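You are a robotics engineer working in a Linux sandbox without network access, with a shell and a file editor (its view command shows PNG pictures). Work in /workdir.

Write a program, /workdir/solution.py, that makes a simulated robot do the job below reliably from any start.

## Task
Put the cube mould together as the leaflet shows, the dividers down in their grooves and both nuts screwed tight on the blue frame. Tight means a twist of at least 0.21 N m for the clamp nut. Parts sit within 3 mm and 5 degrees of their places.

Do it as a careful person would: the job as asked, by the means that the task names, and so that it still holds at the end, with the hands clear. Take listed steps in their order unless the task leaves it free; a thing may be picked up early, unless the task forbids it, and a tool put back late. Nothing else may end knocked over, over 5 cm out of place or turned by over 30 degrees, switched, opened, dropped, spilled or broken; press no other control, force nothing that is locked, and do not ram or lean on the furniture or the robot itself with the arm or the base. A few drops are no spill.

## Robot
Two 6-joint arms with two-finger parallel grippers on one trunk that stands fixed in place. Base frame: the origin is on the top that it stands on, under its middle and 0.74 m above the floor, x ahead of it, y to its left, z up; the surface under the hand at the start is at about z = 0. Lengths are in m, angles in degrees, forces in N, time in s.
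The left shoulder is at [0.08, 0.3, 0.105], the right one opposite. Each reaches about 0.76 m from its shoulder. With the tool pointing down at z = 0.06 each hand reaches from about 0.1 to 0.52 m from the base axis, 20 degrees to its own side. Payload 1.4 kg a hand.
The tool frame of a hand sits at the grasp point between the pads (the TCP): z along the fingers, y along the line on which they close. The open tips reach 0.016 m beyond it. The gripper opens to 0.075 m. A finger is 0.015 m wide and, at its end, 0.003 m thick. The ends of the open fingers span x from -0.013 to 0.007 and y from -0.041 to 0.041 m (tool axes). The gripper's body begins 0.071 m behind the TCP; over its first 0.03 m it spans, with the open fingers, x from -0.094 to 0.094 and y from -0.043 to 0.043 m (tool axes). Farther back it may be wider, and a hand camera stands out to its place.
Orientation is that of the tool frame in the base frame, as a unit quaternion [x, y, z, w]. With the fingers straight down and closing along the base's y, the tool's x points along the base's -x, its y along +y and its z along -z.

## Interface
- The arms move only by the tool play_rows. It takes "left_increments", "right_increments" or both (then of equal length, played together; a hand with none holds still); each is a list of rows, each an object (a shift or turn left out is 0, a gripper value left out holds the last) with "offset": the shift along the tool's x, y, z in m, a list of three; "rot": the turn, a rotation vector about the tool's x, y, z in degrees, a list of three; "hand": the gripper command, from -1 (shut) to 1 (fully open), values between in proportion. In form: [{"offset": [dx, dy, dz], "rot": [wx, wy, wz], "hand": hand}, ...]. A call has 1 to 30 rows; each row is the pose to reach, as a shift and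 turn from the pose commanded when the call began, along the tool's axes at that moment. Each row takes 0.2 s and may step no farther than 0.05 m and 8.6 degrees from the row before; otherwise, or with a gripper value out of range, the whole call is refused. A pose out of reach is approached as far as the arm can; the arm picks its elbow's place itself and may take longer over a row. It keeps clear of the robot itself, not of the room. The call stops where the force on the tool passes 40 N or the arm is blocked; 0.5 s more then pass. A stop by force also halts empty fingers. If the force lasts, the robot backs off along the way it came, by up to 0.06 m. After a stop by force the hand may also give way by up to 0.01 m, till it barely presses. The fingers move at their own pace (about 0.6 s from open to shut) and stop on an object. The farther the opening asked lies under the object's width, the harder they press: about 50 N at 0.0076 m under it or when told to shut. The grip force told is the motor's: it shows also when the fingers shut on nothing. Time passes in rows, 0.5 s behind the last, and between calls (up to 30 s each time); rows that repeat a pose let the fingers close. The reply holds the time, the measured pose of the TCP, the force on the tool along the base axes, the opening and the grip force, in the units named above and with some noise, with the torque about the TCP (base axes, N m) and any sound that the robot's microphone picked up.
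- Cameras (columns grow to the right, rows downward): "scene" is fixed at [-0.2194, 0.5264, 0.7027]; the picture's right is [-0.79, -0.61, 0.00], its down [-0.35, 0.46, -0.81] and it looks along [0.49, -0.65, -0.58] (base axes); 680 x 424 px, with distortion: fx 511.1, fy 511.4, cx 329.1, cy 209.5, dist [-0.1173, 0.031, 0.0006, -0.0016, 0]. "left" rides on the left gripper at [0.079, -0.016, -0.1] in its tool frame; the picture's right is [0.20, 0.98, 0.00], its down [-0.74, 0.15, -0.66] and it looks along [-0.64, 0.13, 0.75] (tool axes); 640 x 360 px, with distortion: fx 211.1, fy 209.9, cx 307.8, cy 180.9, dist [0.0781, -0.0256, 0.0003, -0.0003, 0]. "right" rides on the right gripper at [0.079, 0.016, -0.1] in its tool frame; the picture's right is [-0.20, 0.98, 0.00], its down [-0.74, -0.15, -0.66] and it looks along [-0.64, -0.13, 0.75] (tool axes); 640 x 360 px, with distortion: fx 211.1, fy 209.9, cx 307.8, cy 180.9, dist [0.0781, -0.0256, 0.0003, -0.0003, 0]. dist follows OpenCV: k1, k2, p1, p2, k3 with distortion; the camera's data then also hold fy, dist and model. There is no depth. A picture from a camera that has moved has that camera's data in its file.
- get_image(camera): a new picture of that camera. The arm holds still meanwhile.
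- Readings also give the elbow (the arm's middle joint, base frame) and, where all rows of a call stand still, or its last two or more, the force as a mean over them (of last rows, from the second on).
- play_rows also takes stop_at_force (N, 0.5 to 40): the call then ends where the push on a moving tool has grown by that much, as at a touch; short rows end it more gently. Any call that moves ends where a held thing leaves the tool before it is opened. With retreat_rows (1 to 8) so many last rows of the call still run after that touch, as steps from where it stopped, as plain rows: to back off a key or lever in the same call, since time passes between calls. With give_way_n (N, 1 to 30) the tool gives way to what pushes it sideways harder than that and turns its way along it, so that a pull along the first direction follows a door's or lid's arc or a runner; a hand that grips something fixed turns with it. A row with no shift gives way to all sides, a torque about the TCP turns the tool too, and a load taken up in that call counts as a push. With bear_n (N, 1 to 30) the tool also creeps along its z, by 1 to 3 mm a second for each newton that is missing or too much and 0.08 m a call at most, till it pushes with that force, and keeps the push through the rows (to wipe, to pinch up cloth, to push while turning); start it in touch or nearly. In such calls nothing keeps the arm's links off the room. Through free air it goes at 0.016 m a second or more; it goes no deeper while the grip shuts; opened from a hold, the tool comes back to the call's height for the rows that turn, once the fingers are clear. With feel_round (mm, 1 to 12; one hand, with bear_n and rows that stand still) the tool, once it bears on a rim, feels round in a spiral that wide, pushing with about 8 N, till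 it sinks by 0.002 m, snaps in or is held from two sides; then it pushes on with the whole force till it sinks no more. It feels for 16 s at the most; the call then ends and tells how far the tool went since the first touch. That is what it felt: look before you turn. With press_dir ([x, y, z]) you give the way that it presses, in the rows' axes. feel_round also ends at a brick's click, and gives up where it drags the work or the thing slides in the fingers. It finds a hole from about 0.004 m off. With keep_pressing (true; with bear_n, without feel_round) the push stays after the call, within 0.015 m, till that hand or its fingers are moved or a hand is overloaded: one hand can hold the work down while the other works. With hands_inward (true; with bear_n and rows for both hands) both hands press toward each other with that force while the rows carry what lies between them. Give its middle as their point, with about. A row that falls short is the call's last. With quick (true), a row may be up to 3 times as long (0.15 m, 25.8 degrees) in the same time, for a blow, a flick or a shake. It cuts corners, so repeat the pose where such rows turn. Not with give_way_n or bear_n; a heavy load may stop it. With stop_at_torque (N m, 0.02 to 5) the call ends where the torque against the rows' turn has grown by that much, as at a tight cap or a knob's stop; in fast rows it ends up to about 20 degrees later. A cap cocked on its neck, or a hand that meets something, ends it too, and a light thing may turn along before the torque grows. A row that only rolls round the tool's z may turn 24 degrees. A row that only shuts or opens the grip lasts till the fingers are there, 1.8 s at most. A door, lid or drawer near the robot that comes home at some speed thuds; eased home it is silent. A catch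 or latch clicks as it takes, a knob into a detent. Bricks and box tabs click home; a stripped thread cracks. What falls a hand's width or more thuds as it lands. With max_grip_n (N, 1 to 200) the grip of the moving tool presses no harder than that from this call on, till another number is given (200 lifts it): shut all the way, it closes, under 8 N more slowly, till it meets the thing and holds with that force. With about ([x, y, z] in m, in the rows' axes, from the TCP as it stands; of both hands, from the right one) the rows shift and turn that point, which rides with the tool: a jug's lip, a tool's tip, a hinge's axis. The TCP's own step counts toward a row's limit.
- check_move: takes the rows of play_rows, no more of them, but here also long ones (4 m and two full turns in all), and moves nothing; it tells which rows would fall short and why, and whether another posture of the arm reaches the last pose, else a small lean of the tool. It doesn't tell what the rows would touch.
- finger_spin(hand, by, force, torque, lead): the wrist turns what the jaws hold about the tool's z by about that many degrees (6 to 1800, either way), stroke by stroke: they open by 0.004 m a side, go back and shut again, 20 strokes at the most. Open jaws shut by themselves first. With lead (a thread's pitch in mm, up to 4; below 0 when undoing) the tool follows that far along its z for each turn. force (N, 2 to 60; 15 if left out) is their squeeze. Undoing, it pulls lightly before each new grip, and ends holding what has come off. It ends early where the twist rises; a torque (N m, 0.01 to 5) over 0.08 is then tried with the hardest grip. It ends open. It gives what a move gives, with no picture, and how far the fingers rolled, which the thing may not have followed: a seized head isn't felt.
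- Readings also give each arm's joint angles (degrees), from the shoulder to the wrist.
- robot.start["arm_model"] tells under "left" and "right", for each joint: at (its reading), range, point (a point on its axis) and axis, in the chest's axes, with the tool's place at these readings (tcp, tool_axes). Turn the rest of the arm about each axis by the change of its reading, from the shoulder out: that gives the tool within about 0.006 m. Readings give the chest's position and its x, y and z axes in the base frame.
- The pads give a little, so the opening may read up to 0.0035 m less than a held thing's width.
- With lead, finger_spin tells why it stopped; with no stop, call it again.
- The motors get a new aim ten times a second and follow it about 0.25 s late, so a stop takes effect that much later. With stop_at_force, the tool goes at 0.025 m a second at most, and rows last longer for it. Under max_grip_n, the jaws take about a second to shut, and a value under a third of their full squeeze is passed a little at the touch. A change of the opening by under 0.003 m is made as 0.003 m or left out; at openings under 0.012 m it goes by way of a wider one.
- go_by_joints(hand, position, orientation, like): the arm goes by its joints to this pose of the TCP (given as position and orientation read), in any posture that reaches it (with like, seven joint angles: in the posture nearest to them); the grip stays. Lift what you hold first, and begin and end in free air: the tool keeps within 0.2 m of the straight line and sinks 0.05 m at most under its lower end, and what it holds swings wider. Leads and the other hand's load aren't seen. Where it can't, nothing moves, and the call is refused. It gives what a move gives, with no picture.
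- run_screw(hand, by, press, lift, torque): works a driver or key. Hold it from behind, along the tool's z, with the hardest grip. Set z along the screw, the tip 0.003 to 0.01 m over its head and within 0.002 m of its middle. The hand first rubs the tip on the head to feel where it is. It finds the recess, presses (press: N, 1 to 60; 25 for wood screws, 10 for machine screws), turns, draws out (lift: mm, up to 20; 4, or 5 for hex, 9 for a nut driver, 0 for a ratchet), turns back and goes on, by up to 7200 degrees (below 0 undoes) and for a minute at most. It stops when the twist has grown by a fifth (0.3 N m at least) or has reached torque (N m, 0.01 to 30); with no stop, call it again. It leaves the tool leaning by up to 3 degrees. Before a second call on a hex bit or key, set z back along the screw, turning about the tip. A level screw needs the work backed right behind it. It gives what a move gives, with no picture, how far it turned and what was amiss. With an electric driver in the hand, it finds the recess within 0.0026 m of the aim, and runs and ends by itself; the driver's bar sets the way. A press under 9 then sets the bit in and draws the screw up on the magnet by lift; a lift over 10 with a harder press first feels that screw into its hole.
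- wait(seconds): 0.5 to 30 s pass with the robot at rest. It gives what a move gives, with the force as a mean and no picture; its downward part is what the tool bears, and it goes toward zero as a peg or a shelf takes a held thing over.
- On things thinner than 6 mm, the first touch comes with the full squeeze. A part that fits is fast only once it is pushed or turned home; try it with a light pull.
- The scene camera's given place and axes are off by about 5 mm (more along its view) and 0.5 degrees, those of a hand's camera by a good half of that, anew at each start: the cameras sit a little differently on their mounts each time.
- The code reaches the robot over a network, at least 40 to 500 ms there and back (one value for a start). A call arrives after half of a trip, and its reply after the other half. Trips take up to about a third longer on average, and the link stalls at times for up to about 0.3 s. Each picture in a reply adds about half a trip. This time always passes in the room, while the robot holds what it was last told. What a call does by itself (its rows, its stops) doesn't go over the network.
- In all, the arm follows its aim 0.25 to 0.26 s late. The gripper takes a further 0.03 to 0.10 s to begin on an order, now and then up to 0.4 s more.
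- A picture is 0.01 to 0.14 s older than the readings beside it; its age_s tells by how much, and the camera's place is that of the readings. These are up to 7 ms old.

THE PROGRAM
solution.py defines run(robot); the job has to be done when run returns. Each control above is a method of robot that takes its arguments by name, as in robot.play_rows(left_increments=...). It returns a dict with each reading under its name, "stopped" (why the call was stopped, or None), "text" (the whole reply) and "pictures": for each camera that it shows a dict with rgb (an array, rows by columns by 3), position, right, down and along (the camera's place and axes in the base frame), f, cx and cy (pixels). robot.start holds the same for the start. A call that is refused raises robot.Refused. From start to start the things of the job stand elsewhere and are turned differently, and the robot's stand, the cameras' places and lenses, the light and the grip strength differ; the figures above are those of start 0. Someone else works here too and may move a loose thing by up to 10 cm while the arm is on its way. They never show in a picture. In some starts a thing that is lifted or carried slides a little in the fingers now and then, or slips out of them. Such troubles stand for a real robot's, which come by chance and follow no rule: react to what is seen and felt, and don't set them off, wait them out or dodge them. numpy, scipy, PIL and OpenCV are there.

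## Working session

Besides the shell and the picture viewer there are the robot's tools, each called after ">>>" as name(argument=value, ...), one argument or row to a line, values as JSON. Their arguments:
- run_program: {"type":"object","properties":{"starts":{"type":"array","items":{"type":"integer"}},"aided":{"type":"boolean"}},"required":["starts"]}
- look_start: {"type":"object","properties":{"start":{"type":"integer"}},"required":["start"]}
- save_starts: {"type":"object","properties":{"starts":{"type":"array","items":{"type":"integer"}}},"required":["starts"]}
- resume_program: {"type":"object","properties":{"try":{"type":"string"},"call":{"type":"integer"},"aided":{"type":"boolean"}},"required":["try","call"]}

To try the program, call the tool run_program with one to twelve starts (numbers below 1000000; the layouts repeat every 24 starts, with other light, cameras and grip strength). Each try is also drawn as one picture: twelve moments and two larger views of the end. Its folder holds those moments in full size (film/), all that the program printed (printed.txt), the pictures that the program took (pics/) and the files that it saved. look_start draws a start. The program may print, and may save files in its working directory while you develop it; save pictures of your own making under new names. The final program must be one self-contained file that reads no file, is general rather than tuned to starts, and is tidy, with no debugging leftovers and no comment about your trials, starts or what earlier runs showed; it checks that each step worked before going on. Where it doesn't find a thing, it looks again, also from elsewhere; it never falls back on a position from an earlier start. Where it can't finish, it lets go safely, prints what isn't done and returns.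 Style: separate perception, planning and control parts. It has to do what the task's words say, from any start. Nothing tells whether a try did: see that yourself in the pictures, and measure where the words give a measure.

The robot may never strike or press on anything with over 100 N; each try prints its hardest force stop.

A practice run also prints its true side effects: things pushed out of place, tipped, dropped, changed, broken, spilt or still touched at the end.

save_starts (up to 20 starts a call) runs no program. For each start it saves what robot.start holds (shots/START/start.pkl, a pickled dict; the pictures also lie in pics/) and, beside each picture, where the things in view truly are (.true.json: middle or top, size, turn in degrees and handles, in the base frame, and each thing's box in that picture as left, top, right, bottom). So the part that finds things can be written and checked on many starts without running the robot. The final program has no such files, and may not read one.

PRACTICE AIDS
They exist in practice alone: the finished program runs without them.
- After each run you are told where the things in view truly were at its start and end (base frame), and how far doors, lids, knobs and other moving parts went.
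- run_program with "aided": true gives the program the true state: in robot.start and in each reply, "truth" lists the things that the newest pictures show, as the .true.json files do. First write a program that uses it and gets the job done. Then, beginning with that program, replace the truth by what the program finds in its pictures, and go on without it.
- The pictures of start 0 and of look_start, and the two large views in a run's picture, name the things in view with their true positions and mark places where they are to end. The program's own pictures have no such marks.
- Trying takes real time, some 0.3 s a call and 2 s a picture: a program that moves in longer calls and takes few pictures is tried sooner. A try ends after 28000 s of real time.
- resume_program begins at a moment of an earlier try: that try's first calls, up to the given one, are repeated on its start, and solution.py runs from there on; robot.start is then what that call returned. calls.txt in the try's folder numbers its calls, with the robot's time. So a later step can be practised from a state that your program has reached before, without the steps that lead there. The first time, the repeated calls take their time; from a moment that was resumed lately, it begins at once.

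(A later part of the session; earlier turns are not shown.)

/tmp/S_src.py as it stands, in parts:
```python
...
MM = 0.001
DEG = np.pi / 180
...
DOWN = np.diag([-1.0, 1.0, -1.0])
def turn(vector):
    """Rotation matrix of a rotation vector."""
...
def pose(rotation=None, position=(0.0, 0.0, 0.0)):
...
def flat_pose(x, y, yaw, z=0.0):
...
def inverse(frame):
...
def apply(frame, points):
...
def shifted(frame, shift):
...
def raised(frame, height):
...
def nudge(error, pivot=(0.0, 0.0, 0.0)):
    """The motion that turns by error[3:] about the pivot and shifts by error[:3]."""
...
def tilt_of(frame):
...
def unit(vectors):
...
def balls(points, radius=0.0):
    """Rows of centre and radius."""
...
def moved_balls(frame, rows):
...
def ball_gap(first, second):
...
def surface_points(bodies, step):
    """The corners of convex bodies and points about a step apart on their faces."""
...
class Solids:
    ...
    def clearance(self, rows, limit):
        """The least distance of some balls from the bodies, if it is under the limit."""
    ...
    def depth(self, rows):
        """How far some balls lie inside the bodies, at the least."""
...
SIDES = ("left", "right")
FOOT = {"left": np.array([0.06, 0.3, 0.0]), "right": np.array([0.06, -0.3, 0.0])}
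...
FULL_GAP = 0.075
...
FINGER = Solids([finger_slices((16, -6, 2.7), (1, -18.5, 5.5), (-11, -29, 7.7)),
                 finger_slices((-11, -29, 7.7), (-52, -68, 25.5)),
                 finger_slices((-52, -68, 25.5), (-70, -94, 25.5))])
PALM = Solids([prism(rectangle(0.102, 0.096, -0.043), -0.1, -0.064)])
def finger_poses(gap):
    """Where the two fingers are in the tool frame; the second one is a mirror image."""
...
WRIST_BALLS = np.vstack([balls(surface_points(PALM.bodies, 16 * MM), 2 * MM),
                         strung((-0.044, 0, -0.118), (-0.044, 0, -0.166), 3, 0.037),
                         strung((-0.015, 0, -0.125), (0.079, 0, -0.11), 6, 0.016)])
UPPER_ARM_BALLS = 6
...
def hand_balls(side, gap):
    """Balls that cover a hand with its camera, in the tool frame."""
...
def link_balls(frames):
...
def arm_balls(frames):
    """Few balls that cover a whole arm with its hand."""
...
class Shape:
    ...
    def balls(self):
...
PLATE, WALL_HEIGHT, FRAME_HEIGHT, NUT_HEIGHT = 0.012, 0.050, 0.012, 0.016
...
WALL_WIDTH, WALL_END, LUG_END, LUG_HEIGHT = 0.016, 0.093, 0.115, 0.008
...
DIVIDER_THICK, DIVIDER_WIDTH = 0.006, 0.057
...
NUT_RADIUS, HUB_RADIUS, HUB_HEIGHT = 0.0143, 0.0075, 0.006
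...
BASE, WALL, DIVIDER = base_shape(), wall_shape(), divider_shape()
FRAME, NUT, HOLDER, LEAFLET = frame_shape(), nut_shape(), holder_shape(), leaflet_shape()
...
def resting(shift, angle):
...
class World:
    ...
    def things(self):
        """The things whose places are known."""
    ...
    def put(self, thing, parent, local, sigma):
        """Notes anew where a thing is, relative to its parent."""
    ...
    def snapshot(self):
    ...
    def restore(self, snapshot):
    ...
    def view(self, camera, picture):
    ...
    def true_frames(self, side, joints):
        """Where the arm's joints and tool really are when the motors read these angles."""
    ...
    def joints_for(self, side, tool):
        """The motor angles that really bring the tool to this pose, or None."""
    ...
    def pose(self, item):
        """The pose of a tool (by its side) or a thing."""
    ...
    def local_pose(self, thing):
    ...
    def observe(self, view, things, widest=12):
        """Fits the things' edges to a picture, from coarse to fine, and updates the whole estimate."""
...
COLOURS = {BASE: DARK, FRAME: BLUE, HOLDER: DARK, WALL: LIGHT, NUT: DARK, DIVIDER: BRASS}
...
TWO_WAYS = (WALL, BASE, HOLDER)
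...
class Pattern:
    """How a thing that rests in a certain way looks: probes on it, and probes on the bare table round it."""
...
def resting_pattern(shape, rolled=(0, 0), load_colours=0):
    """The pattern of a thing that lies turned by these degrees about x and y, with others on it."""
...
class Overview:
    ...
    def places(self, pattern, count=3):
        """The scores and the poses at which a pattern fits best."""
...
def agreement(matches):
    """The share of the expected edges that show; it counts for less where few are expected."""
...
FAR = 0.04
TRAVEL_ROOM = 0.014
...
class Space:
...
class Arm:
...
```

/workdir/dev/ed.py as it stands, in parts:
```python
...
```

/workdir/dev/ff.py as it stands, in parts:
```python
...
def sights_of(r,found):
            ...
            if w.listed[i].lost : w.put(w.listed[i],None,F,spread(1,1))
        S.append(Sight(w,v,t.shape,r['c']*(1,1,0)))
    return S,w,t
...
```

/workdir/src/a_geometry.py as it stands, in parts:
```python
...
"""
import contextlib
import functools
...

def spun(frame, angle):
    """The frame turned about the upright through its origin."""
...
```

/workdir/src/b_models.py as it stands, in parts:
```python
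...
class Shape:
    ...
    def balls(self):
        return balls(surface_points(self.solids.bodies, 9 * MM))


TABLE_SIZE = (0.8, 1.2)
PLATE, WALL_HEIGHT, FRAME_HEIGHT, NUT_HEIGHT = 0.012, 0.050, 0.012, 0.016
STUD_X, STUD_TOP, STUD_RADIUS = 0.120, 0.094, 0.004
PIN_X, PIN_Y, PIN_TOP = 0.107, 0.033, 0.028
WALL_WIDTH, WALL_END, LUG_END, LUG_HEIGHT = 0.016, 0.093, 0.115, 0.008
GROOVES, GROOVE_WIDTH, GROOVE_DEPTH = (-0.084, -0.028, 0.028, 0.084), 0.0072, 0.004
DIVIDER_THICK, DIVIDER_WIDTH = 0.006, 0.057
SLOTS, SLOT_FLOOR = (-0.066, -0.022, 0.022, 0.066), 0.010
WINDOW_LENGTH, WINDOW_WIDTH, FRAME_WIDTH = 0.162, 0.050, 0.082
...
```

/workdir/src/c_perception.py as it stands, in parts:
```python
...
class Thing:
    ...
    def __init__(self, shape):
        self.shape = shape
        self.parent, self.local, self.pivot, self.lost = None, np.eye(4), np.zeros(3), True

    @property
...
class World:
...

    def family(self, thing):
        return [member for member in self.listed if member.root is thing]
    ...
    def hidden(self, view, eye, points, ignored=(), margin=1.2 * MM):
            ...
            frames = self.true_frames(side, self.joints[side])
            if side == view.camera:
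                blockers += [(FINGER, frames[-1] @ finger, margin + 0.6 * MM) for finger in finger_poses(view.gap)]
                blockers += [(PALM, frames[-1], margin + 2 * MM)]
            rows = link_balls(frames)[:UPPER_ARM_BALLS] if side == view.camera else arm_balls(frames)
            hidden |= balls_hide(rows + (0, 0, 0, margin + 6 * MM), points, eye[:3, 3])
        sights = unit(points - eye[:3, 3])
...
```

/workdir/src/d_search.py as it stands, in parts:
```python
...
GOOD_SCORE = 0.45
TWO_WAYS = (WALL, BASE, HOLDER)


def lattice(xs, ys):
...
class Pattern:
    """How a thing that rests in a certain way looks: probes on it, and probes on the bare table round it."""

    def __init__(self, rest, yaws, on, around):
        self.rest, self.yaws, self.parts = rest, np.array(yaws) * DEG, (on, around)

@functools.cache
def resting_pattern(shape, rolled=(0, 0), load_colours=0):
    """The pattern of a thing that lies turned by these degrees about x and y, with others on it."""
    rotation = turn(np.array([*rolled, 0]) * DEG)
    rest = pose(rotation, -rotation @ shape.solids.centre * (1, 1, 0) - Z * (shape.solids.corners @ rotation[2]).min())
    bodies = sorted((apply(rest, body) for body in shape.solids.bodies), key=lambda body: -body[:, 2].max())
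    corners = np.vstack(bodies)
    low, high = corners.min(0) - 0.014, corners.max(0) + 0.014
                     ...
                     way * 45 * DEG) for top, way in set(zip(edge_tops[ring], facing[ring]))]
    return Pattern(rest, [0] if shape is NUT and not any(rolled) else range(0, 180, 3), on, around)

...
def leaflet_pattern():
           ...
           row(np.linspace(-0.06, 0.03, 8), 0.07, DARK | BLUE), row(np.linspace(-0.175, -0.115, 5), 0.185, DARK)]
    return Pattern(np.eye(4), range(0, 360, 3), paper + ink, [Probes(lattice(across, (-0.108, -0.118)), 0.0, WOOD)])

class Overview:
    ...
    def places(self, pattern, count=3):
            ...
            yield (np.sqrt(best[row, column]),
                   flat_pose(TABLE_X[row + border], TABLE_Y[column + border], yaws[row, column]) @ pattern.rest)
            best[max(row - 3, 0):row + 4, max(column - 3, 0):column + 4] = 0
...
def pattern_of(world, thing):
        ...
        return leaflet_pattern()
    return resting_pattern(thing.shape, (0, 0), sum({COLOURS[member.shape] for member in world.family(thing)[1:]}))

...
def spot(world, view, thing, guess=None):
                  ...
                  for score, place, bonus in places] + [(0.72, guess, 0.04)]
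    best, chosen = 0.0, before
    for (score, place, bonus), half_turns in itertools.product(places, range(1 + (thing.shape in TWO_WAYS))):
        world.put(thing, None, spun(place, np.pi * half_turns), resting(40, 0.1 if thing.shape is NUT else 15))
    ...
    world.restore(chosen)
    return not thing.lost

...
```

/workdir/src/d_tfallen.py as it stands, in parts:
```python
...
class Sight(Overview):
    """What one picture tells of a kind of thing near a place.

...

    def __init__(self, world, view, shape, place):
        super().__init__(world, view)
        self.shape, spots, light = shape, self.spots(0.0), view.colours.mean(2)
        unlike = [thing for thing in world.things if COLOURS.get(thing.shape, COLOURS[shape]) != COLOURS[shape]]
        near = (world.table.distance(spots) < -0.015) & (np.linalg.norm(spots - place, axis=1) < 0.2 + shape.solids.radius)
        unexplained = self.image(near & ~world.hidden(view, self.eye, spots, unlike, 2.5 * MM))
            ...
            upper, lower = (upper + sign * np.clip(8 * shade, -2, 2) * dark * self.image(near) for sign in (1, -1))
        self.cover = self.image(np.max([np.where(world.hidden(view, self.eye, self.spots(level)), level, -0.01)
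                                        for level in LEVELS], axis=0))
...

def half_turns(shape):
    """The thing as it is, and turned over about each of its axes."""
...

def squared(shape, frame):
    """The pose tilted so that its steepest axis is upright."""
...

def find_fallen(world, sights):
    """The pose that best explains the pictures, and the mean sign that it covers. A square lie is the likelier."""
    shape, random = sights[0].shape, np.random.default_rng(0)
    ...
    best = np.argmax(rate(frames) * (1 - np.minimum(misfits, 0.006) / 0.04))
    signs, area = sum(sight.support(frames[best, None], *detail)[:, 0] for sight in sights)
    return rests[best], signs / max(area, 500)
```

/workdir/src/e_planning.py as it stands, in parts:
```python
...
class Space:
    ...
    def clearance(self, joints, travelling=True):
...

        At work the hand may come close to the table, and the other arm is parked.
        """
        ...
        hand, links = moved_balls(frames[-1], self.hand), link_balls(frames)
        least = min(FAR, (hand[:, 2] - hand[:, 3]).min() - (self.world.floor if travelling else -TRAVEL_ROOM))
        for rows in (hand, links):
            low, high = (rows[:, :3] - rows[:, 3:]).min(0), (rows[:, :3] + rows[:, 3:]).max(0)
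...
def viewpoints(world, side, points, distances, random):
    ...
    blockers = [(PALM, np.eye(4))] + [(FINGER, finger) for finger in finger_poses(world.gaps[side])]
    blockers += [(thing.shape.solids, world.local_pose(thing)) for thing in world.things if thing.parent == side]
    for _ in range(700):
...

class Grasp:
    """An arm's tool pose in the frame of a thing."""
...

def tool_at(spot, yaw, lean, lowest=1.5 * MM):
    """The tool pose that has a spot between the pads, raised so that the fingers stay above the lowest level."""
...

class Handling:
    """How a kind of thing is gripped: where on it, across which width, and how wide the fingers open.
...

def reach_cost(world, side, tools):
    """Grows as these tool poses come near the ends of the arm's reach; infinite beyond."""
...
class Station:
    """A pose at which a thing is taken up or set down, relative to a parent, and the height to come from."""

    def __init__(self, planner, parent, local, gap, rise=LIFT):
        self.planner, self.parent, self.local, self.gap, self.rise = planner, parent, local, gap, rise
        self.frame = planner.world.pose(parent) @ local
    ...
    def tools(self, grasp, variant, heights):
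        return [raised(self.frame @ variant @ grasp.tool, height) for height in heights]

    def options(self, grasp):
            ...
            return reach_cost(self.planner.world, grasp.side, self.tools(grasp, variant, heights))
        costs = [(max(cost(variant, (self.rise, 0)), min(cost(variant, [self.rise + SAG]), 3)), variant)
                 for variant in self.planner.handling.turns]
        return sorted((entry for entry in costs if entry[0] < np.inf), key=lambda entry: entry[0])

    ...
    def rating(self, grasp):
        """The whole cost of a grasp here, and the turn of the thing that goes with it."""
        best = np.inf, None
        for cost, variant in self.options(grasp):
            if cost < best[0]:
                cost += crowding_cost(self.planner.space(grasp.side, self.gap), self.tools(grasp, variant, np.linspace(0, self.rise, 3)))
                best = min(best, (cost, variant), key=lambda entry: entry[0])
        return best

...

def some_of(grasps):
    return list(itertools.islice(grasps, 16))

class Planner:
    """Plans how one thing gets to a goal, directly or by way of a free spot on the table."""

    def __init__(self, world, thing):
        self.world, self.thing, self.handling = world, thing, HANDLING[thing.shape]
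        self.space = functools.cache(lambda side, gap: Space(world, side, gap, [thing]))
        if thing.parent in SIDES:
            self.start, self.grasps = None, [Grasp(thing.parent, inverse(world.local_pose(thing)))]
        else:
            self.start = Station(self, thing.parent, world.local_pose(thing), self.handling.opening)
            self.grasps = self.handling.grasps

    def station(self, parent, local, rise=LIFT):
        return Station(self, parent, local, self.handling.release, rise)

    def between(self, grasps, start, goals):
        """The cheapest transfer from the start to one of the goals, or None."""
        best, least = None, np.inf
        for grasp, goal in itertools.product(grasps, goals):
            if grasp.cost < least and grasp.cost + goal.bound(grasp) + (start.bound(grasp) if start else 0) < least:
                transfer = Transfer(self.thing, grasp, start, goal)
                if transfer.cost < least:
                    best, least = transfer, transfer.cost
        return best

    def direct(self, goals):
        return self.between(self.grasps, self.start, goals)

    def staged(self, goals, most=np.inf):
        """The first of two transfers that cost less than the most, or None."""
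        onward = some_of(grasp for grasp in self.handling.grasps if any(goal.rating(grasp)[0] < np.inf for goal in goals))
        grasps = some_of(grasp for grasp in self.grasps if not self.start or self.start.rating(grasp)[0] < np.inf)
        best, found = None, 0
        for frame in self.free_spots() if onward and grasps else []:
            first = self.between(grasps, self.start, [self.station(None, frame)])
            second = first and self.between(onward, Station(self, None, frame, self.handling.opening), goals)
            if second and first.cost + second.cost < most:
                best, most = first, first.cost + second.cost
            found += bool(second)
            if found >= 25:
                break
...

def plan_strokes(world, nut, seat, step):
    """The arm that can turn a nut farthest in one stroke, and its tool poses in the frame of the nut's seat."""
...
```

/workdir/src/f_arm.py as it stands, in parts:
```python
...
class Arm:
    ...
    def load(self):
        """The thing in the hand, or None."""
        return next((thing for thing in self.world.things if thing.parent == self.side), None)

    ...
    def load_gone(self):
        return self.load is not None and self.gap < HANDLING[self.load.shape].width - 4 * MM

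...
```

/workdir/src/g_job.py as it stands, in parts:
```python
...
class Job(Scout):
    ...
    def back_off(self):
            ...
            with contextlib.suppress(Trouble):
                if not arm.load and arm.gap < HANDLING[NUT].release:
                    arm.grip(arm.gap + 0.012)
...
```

```bash
cd /workdir; export OMP_NUM_THREADS=1; tail -3 /tmp/ff0.txt /tmp/ff1.txt | cut -c1-200; cp -r src /tmp/src_022; python3 - <<'E'
import sys;sys.path.insert(0,'dev')
from ed import *
T='src/d_tfallen.py'
# ---------- geometry / models
sub(A,'''def spun(frame, angle):''','''def hovering(tool, height):
    """The tool pose moved up as steeply as it can without moving along the line on which the fingers close."""
    return shifted(tool, height * unit(Z - tool[2, 1] * tool[:3, 1]))


def drawn_back(tool, distance):
    return shifted(tool, -distance * tool[:3, 2])


def spun(frame, angle):''')
sub(B,'''        return balls(surface_points(self.solids.bodies, 9 * MM))
''','''        return balls(surface_points(self.solids.bodies, 9 * MM))

    def lying(self, roll, pitch):
        """The pose in which the thing lies on the table at the origin, turned by these degrees about x or y."""
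        rotation = turn(np.array([roll, pitch, 0]) * DEG)
        return pose(rotation, -rotation @ self.solids.centre * (1, 1, 0) - Z * (self.solids.corners @ rotation[2]).min())

    def half_turns(self):
        """The thing as it is, and turned half round about each of its axes."""
        return [nudge(np.r_[0, 0, 0, axis * np.pi], self.solids.centre) for axis in (0 * Z, Z, X, Y)]
''')
# ---------- perception
sub(C,'''        self.parent, self.local, self.pivot, self.lost = None, np.eye(4), np.zeros(3), True
''','''        self.parent, self.local, self.pivot = None, np.eye(4), np.zeros(3)
        self.lost, self.fallen, self.pinch = True, False, None
''')
sub(C,'''            if side == view.camera:
                blockers += [(FINGER, frames[-1] @ finger, margin + 0.6 * MM) for finger in finger_poses(view.gap)]
                blockers += [(PALM, frames[-1], margin + 2 * MM)]
            rows = link_balls(frames)[:UPPER_ARM_BALLS] if side == view.camera else arm_balls(frames)
''','''            rows = arm_balls(frames)
            if side == view.camera or self.load(side):
                blockers += [(FINGER, frames[-1] @ finger, margin + 0.6 * MM) for finger in finger_poses(self.gaps[side])]
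                blockers += [(PALM, frames[-1], margin + 2 * MM)]
                rows = rows[:UPPER_ARM_BALLS] if side == view.camera else link_balls(frames)
''')
sub(C,'''    def family(self, thing):''','''    def load(self, side):
        """The thing in a hand, or None."""
        return next((thing for thing in self.things if thing.parent == side), None)

    def family(self, thing):''')
sub(D,'''def resting_pattern(shape, rolled=(0, 0), load_colours=0):
    """The pattern of a thing that lies turned by these degrees about x and y, with others on it."""
    rotation = turn(np.array([*rolled, 0]) * DEG)
    rest = pose(rotation, -rotation @ shape.solids.centre * (1, 1, 0) - Z * (shape.solids.corners @ rotation[2]).min())
    bodies = sorted((apply(rest, body) for body in shape.solids.bodies), key=lambda body: -body[:, 2].max())
''','''def standing_pattern(shape, load_colours):
    """The pattern of a thing that stands on the table, with things of these colours on it."""
    bodies = sorted(shape.solids.bodies, key=lambda body: -body[:, 2].max())
''')
sub(D,"Pattern(rest, [0] if shape is NUT and not any(rolled) else","Pattern([0] if shape is NUT else")
sub(D,"Pattern(np.eye(4), range","Pattern(range")
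sub(D,'''    """How a thing that rests in a certain way looks: probes on it, and probes on the bare table round it."""

    def __init__(self, rest, yaws, on, around):
        self.rest, self.yaws, self.parts = rest, np.array(yaws) * DEG, (on, around)''','''    """How a thing on the table looks: probes on it, and probes on the bare table round it."""

    def __init__(self, yaws, on, around):
        self.yaws, self.parts = np.array(yaws) * DEG, (on, around)''')
sub(D," yaws[row, column]) @ pattern.rest)"," yaws[row, column]))")
sub(D,"resting_pattern(thing.shape, (0, 0), sum","standing_pattern(thing.shape, sum")
s=open(D).read();a=s.index("    best, chosen = 0.0, before\n");b=s.index("    return not thing.lost")
s=s[:a]+'''
    def tried(score, place, bonus):
        world.restore(before)
        world.put(thing, None, place, resting(40, 0.1 if thing.shape is NUT else 15))
        pixel = np.linalg.norm(overview.eye[:3, 3] - place[:3, 3]) / view.focal[0]
        share = agreement(world.observe(view, world.family(thing), np.clip(0.014 / pixel, 7, 22)))
        return Fit(share + bonus + 0.1 * score, score, share, world.pose(thing), world.snapshot())
    ways = range(1 + (thing.shape in TWO_WAYS))
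    fits = [tried(score, spun(place, np.pi * way), bonus - 0.02 * way) for score, place, bonus in places for way in ways]
    best = max(fits, default=None, key=lambda fit: fit.merit * (fit.score * fit.share > 0.3))
    if best and thing.shape is WALL and best.share < 0.85:
        fits += [tried(best.score, best.place @ flat_pose(shift, 0, np.pi * way), -0.01 - 0.02 * way)
                 for shift in (-0.012, -0.006, 0.006, 0.012) for way in ways]
    fits = [fit for fit in fits if fit.score * fit.share > 0.45]
    world.restore(max(fits, key=lambda fit: fit.merit).snapshot if fits else before)
'''+s[b:]
s=s.replace('''TWO_WAYS = (WALL, BASE, HOLDER)
''','''TWO_WAYS = (WALL, BASE, HOLDER)
Fit = collections.namedtuple("Fit", "merit score share place snapshot")
''');open(D,'w').write(s)
sub(A,"import contextlib","import collections\nimport contextlib")
s=open(T).read()
s=s.replace('''    """What one picture tells of a kind of thing near a place.''','''    """What one picture tells of a thing near a place.''')
s=s.replace('''    def __init__(self, world, view, shape, place):
        super().__init__(world, view)
        self.shape, spots, light = shape, self.spots(0.0), view.colours.mean(2)
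        unlike = [thing for thing in world.things if COLOURS.get(thing.shape, COLOURS[shape]) != COLOURS[shape]]
''','''    def __init__(self, world, view, thing, place):
        super().__init__(world, view)
        self.shape = shape = thing.shape
        spots, light = self.spots(0.0), view.colours.mean(2)
        unlike = [thing] + [other for other in world.things if COLOURS.get(other.shape, COLOURS[shape]) != COLOURS[shape]]
''')
s=s.replace("np.linalg.norm(spots - place, axis=1) < 0.2 + shape.solids.radius)","np.hypot(*(spots - place).T[:2]) < 0.2 + shape.solids.radius)")
s=s.replace("self.eye, self.spots(level)), level","self.eye, self.spots(level), [thing]), level")
a=s.index('def half_turns');b=s.index('def squared');s=s[:a]+s[b:]
s=s.replace("half_turns(shape)","shape.half_turns()")
s=s.replace('''    """The pose that best explains the pictures, and the mean sign that it covers. A square lie is the likelier."""''','''    """The pose that best explains the pictures, or None if none does so well. A square lie is the likelier."""''')
s=s.replace('''    signs, area = sum(sight.support(frames[best, None], *detail)[:, 0] for sight in sights)
    return rests[best], signs / max(area, 500)
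''','''    return rests[best] if mean_sign(sights, frames[best]) > (0.85 if shape is NUT else 0.22) else None
''')
s=s.replace('''def find_fallen(''','''def mean_sign(sights, frame):
    """How far the pictures speak for a pose (positive) or against it (negative)."""
    signs, area = sum(sight.support(frame[None], *ROUNDS[-1][-2:])[:, 0] for sight in sights)
    return signs / max(area, 500)


def find_fallen(''')
open(T,'w').write(s)
sub('dev/ff.py',"Sight(w,v,t.shape,","Sight(w,v,t,")
# ---------- planning
sub(P,'''        least = min(FAR, (hand[:, 2] - hand[:, 3]).min() - (self.world.floor if travelling else -TRAVEL_ROOM))
''','''        heights = hand[:, 2] - hand[:, 3] - self.world.floor * travelling
        least = heights[travelling | (hand[:, 3] > 0) | (heights < 0)].min(initial=FAR)
''')
sub(P,"At work the hand may come close","At work the fingers may come close")
sub(P,"    blockers += [(thing.shape.solids, world.local_pose(thing)) for thing in world.things if thing.parent == side]","    blockers += [(thing.shape.solids, world.local_pose(thing)) for thing in [world.load(side)] if thing]")
s=open(P).read();a=s.index("class Grasp:");b=s.index("def tool_at")
s=s[:a]+'''Pinch = collections.namedtuple("Pinch", "width opening release")


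class Grasp:
    """An arm's tool pose in the frame of a thing, with the width gripped and the openings to take and to release."""

    def __init__(self, side, tool, pinch, cost=0.0):
        self.side, self.tool, self.pinch, self.cost = side, tool, pinch, cost


'''+s[b:]
a=s.index("class Handling:");b=s.index("def reach_cost")
s=s[:a]+'''def grasps_from_above(shape, pinch, spots, yaws, leans, lies=((0, 0),), lowest=(1.5 * MM,)):
    """Grasps of a thing that lies in one of some ways. A spot is x, y, z and a cost, and the cheapest come first."""
    tools = [(inverse(shape.lying(*lie)) @ tool_at(spot, yaw, lean, level), cost + (lean / 20) ** 2 + (level - lowest[0]) / MM)
             for (*spot, cost), yaw, lean, lie, level in itertools.product(spots, yaws, leans, lies, lowest)]
    return [Grasp(side, tool, pinch, cost) for tool, cost in sorted(tools, key=lambda entry: entry[1]) for side in SIDES
            if shape.solids.clearance(moved_balls(tool, WRIST_BALLS), FAR) > 4 * MM]


class Handling:
    """How a kind of thing is handled.

    It is the same again after each of the turns. It is mounted with one of the grasps; the rescues are
    for when it has fallen over, and it may be left in the halfway lie while it is being set upright.
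    """

    def __init__(self, turns, grasps, rescues=(), halfway=None):
        self.turns, self.grasps, self.rescues, self.halfway = turns, grasps, list(rescues), halfway
        self.pinch = grasps[0].pinch


LEANS = sorted(range(-54, 55, 6), key=abs)
BOTH_WAYS, SHALLOW = (0, 180), (0.8 * MM, 2.5 * MM)


def wall_handling():
    def spots(height):
        return [(x * MM, 0, height, abs(x) / 10) for x in (0, 15, -15, 30, -30, 55, -55)]
    across_width, across_height = Pinch(WALL_WIDTH, 0.042, 0.028), Pinch(WALL_HEIGHT, FULL_GAP, FULL_GAP)
    return Handling([np.eye(4)], grasps_from_above(WALL, across_width, spots(0.037), BOTH_WAYS, LEANS),
                    grasps_from_above(WALL, across_height, spots(0.0), BOTH_WAYS, (0, 15, -15, 30, -30), [(90, 0), (-90, 0)])
                    + grasps_from_above(WALL, across_width, spots(0.037), BOTH_WAYS, (0, 24, -24), [(180, 0)]))


def divider_handling():
    top_spots = [(0, y * MM, 0.048, abs(y) / 7) for y in (0, 7, -7)]
    flat_spots = [(x * MM, 0, 0, abs(x) / 10) for x in (0, 12, -12)]
    across_thickness = Pinch(DIVIDER_THICK, 0.022, 0.014)
    return Handling(DIVIDER.half_turns(), grasps_from_above(DIVIDER, across_thickness, top_spots, [90], LEANS[:11]),
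                    grasps_from_above(DIVIDER, Pinch(DIVIDER_WIDTH, FULL_GAP, 0.07), flat_spots, [0], LEANS, [(0, 90)], SHALLOW)
                    + grasps_from_above(DIVIDER, Pinch(WALL_HEIGHT, 0.072, 0.065), [(0, 0, 0, 2)], [90], LEANS[:9], [(0, 90)], SHALLOW)
                    + grasps_from_above(DIVIDER, across_thickness, [(0, 0, 0.05, 0)], [90], LEANS, [(90, 0)]), (0, 90))


def frame_handling():
    return Handling(FRAME.half_turns(), grasps_from_above(FRAME, Pinch(0.016, 0.04, 0.026), [(0, 0.033, 0, 0)], BOTH_WAYS, LEANS[:15]))


def nut_handling():
    pinch = Pinch(2 * NUT_RADIUS, 0.052, 0.042)
    return Handling([flat_pose(0, 0, yaw * DEG) for yaw in range(0, 360, 20)],
                    grasps_from_above(NUT, pinch, [(0, 0, 0.02, 0)], [0], LEANS),
                    grasps_from_above(NUT, pinch, [(0, 0, 0.012, 0)], [0], LEANS, [(180, 0)]), (0, 90))


HANDLING = {WALL: wall_handling(), DIVIDER: divider_handling(), FRAME: frame_handling(), NUT: nut_handling()}
NUT_PINCH = HANDLING[NUT].pinch
LIFT, SAG, STAND_OFF = 0.042, 0.012, 0.09


'''+s[b:]
s=s.replace("HANDLING[NUT].release","NUT_PINCH.release")
s=s.replace('''    """A pose at which a thing is taken up or set down, relative to a parent, and the height to come from."""

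    def __init__(self, planner, parent, local, gap, rise=LIFT):
        self.planner, self.parent, self.local, self.gap, self.rise = planner, parent, local, gap, rise''','''    """A pose at which a thing is taken up or else set down, relative to a parent, and the height to come from."""

    def __init__(self, planner, parent, local, rise=LIFT, taking=False):
        self.planner, self.parent, self.local, self.rise, self.taking = planner, parent, local, rise, taking''')
s=s.replace("[raised(self.frame @ variant @ grasp.tool, height) for","[hovering(self.frame @ variant @ grasp.tool, height) for")
s=s.replace('''        costs = [(max(cost(variant, (self.rise, 0)), min(cost(variant, [self.rise + SAG]), 3)), variant)
                 for variant in self.planner.handling.turns]
''','''
        def from_above(variant):
            _, closing, pointing = self.frame[2, :3] @ variant[:3, :3] @ grasp.tool[:3, :3]
            return pointing < -0.3 and abs(closing) < 0.65
        costs = [(max(cost(variant, (self.rise, 0)), min(cost(variant, [self.rise + SAG]), 3)), variant)
                 for variant in filter(from_above, self.planner.handling.turns)]
''')
s=s.replace('''        best = np.inf, None
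        for cost, variant in self.options(grasp):
            if cost < best[0]:
                cost += crowding_cost(self.planner.space(grasp.side, self.gap), self.tools(grasp, variant, np.linspace(0, self.rise, 3)))
''','''        best = np.inf, None
        for cost, variant in self.options(grasp):
            if cost < best[0]:
                space = self.planner.space(grasp.side, grasp.pinch.opening if self.taking else grasp.pinch.release)
                cost += crowding_cost(space, self.tools(grasp, variant, np.linspace(0, self.rise, 3)))
''')
a=s.index("def some_of");b=s.index("def plan_strokes")
s=s[:a]+'''class Planner:
    """Plans how one thing gets to a goal, directly or by way of a free spot on the table."""

    def __init__(self, world, thing):
        self.world, self.thing, self.handling = world, thing, HANDLING[thing.shape]
        self.space = functools.cache(lambda side, gap: Space(world, side, gap, [thing]))
        if thing.parent in SIDES:
            self.start, self.grasps = None, [Grasp(thing.parent, inverse(world.local_pose(thing)), thing.pinch)]
        else:
            self.start = Station(self, thing.parent, world.local_pose(thing), taking=True)
            self.grasps = self.handling.grasps + self.handling.rescues * thing.fallen

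    def between(self, grasps, start, goals):
        """The cheapest transfer from the start to one of the goals, or None."""
        best, least = None, np.inf
        for grasp, goal in itertools.product(grasps, goals):
            if grasp.cost < least and grasp.cost + goal.bound(grasp) + (start.bound(grasp) if start else 0) < least:
                transfer = Transfer(self.thing, grasp, start, goal)
                if transfer.cost < least:
                    best, least = transfer, transfer.cost
        return best

    def direct(self, goals):
        return self.between(self.grasps, self.start, goals)

    def usable(self, grasps, stations):
        """The first few grasps that can be had at one of the stations."""
        grasps = (grasp for grasp in grasps if any(not station or station.rating(grasp)[0] < np.inf for station in stations))
        return list(itertools.islice(grasps, 120 if self.thing.fallen else 16))

    def staged(self, goals, most=np.inf, lie=(0, 0)):
        """The first of two transfers that cost less than the most, or None."""
        grasps = self.usable(self.grasps, [self.start])
        onward = self.usable(self.handling.grasps + self.handling.rescues * any(lie), goals)
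        best, found = None, 0
        for frame in itertools.islice(self.free_spots(lie), 400 if onward and grasps else 0):
            first = self.between(grasps, self.start, [Station(self, None, frame)])
            second = first and self.between(onward, Station(self, None, frame, taking=True), goals)
            if second and first.cost + second.cost < most:
                best, most = first, first.cost + second.cost
            found += bool(second)
            if found >= 25:
                break
        return best

    def room_for(self, frame):
        """How far the thing at this pose would be from all others, up to FAR."""
        return min(solids.clearance(moved_balls(local @ frame, self.thing.shape.balls), FAR)
                   for solids, local, _ in self.space(SIDES[0], FULL_GAP).obstacles)

    def free_spots(self, lie=(0, 0)):
        """Poses on the table with room round them, in a mixed order."""
        random, shape, table = np.random.default_rng(0), self.thing.shape, self.world.table
        for x, y, yaw in random.uniform((*table.low[:2], -np.pi), (*table.high[:2], np.pi), (8000, 3)):
            frame = flat_pose(x, y, yaw) @ shape.lying(*lie)
            if (min(np.hypot(*((x, y) - FOOT[side][:2])) for side in SIDES) < 0.45
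                    and table.depth(balls(apply(frame, shape.solids.corners))) > 0.08 and self.room_for(frame) > 0.022):
                yield frame

    def by_halfway(self):
        """The first of two transfers that set a fallen thing upright on the table, or None."""
        uprights = [Station(self, None, frame) for frame in itertools.islice(self.free_spots(), 10)]
        return self.handling.halfway and self.staged(uprights, lie=self.handling.halfway)


def plan_next(world, things, parent, places):
    """The transfer to begin with, to get the things to the places, and its place (None for the table)."""
    planners = [Planner(world, thing) for thing in things]
    goals = [[Station(planner, parent, place.local, place.approach) for place in places] for planner in planners]
    direct = [[planner.direct([goal]) if goes_directly(planner.thing) else None for goal in row]
              for planner, row in zip(planners, goals)]
    costs = np.array([[min(transfer.cost, 8.0) if transfer else 8.0 for transfer in row] for row in direct])
    for row, column in sorted(zip(*linear_sum_assignment(costs)), key=lambda pair: costs[pair]):
        transfer = direct[row][column]
        if costs[row, column] > 2.5 and (things[row].shape is not DIVIDER or not transfer):
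            staging = planners[row].staged(goals[row], transfer.cost - 1.5 if transfer else np.inf)
            if staging:
                return staging, None
        if transfer:
            return transfer, places[column]
    return (planners[0].by_halfway() if things[0].fallen else None), None


def goes_directly(thing):
    """A fallen wall or nut could be the wrong way round, so it is first stood on the table and looked at."""
    return not thing.fallen or thing.shape in (DIVIDER, FRAME)


class Handover:
    """One hand holds a thing at a pose in the air, and the other takes it from there with a mounting grasp."""

    def __init__(self, planner, giving, taking, frame):
        self.thing, self.giving, self.taking, self.frame = planner.thing, giving, taking, frame
        self.start_turn, world = np.eye(4), planner.world
        self.ways = {grasp: [drawn_back(frame @ grasp.tool, share * STAND_OFF) for share in (1, 0.5, 0.2, 0)]
                     for grasp in (giving, taking)}
        self.cost = giving.cost + taking.cost + 3 * tilt_of(frame @ taking.tool) + 10 * frame[2, 3]
        for grasp, tools in self.ways.items():
            self.cost += reach_cost(world, grasp.side, tools) if self.cost < np.inf else 0

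    def free(self, planner):
        """Whether the arms keep clear of each other and of everything else."""
        world, arms = planner.world, []
        for grasp, tools in self.ways.items():
            if crowding_cost(planner.space(grasp.side, grasp.pinch.opening), tools) > 0:
                return False
            postures = [world.true_frames(grasp.side, world.joints_for(grasp.side, tool)) for tool in tools]
            hand = hand_balls(grasp.side, grasp.pinch.opening)
            fine = np.vstack([np.vstack([moved_balls(frames[-1], hand), link_balls(frames)]) for frames in postures])
            arms.append((fine, fine[:len(fine) // len(tools)], arm_balls(postures[-1])))
        (first, first_far, first_near), (second, second_far, second_near) = arms
        apart = min(ball_gap(first_far, second_near), ball_gap(second_far, first_near))
        return planner.room_for(self.frame) > 0.03 and apart > 0.02 and ball_gap(first, second) > 0.012


def plan_handover(world, thing):
    """The cheapest of many handovers that are tried at random, or None."""
    planner, random, handovers = Planner(world, thing), np.random.default_rng(0), []
    givings = planner.usable(planner.grasps, [planner.start])
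    takings = {side: [grasp for grasp in planner.handling.grasps[:200] if grasp.side != side] for side in SIDES}
    for giving in random.choice(givings, 20000 * bool(givings)):
        taking = random.choice(takings[giving.side])
        rotation = turn(random.normal(0, 0.5, 3)) @ turn(Z * random.uniform(-np.pi, np.pi)) @ DOWN
        frame = pose(rotation, random.uniform((0.15, -0.22, 0.11), (0.45, 0.22, 0.24))) @ inverse(taking.tool)
        handovers.append(Handover(planner, giving, taking, frame))
    handovers = sorted((handover for handover in handovers if handover.cost < np.inf), key=lambda handover: handover.cost)
    return next((handover for handover in handovers[:1500] if handover.free(planner)), None)


'''+s[b:]
open(P,'w').write(s)
# ---------- arm
sub(F,'''        """The thing in the hand, or None."""
        return next((thing for thing in self.world.things if thing.parent == self.side), None)''','''        return self.world.load(self.side)''')
sub(F,"HANDLING[self.load.shape].width","self.load.pinch.width")
E
grep -n "HANDLING\|planner.station\|\.station(" src/g_job.py dev/harness.py dev/mock.py | cut -c1-150
```

```text
src/g_job.py:232:                if not arm.load and arm.gap < HANDLING[NUT].release:
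src/g_job.py:269:        world, thing, handling = self.world, transfer.thing, HANDLING[transfer.thing.shape]
src/g_job.py:330:        arm.grip(HANDLING[thing.shape].release)
src/g_job.py:459:            self.visit(side, [world.joints_for(side, raised(self.seat_of(nut) @ entry, 0.03))], HANDLING[NUT].release)
src/g_job.py:477:        if abs(arm.gap - HANDLING[NUT].width) > 2.5 * MM:
src/g_job.py:491:            arm.grip(HANDLING[NUT].release)
src/g_job.py:518:            arm.grip(HANDLING[NUT].release)
src/g_job.py:541:        transfers = (planner.direct([planner.station(None, frame)]) for frame in planner.free_spots())
dev/mock.py:44:    def take_up(s,a,t): m.width=ns['HANDLING'][t.thing.shape].width;return tu(s,a,t)tail: option used in invalid context -- 3
```

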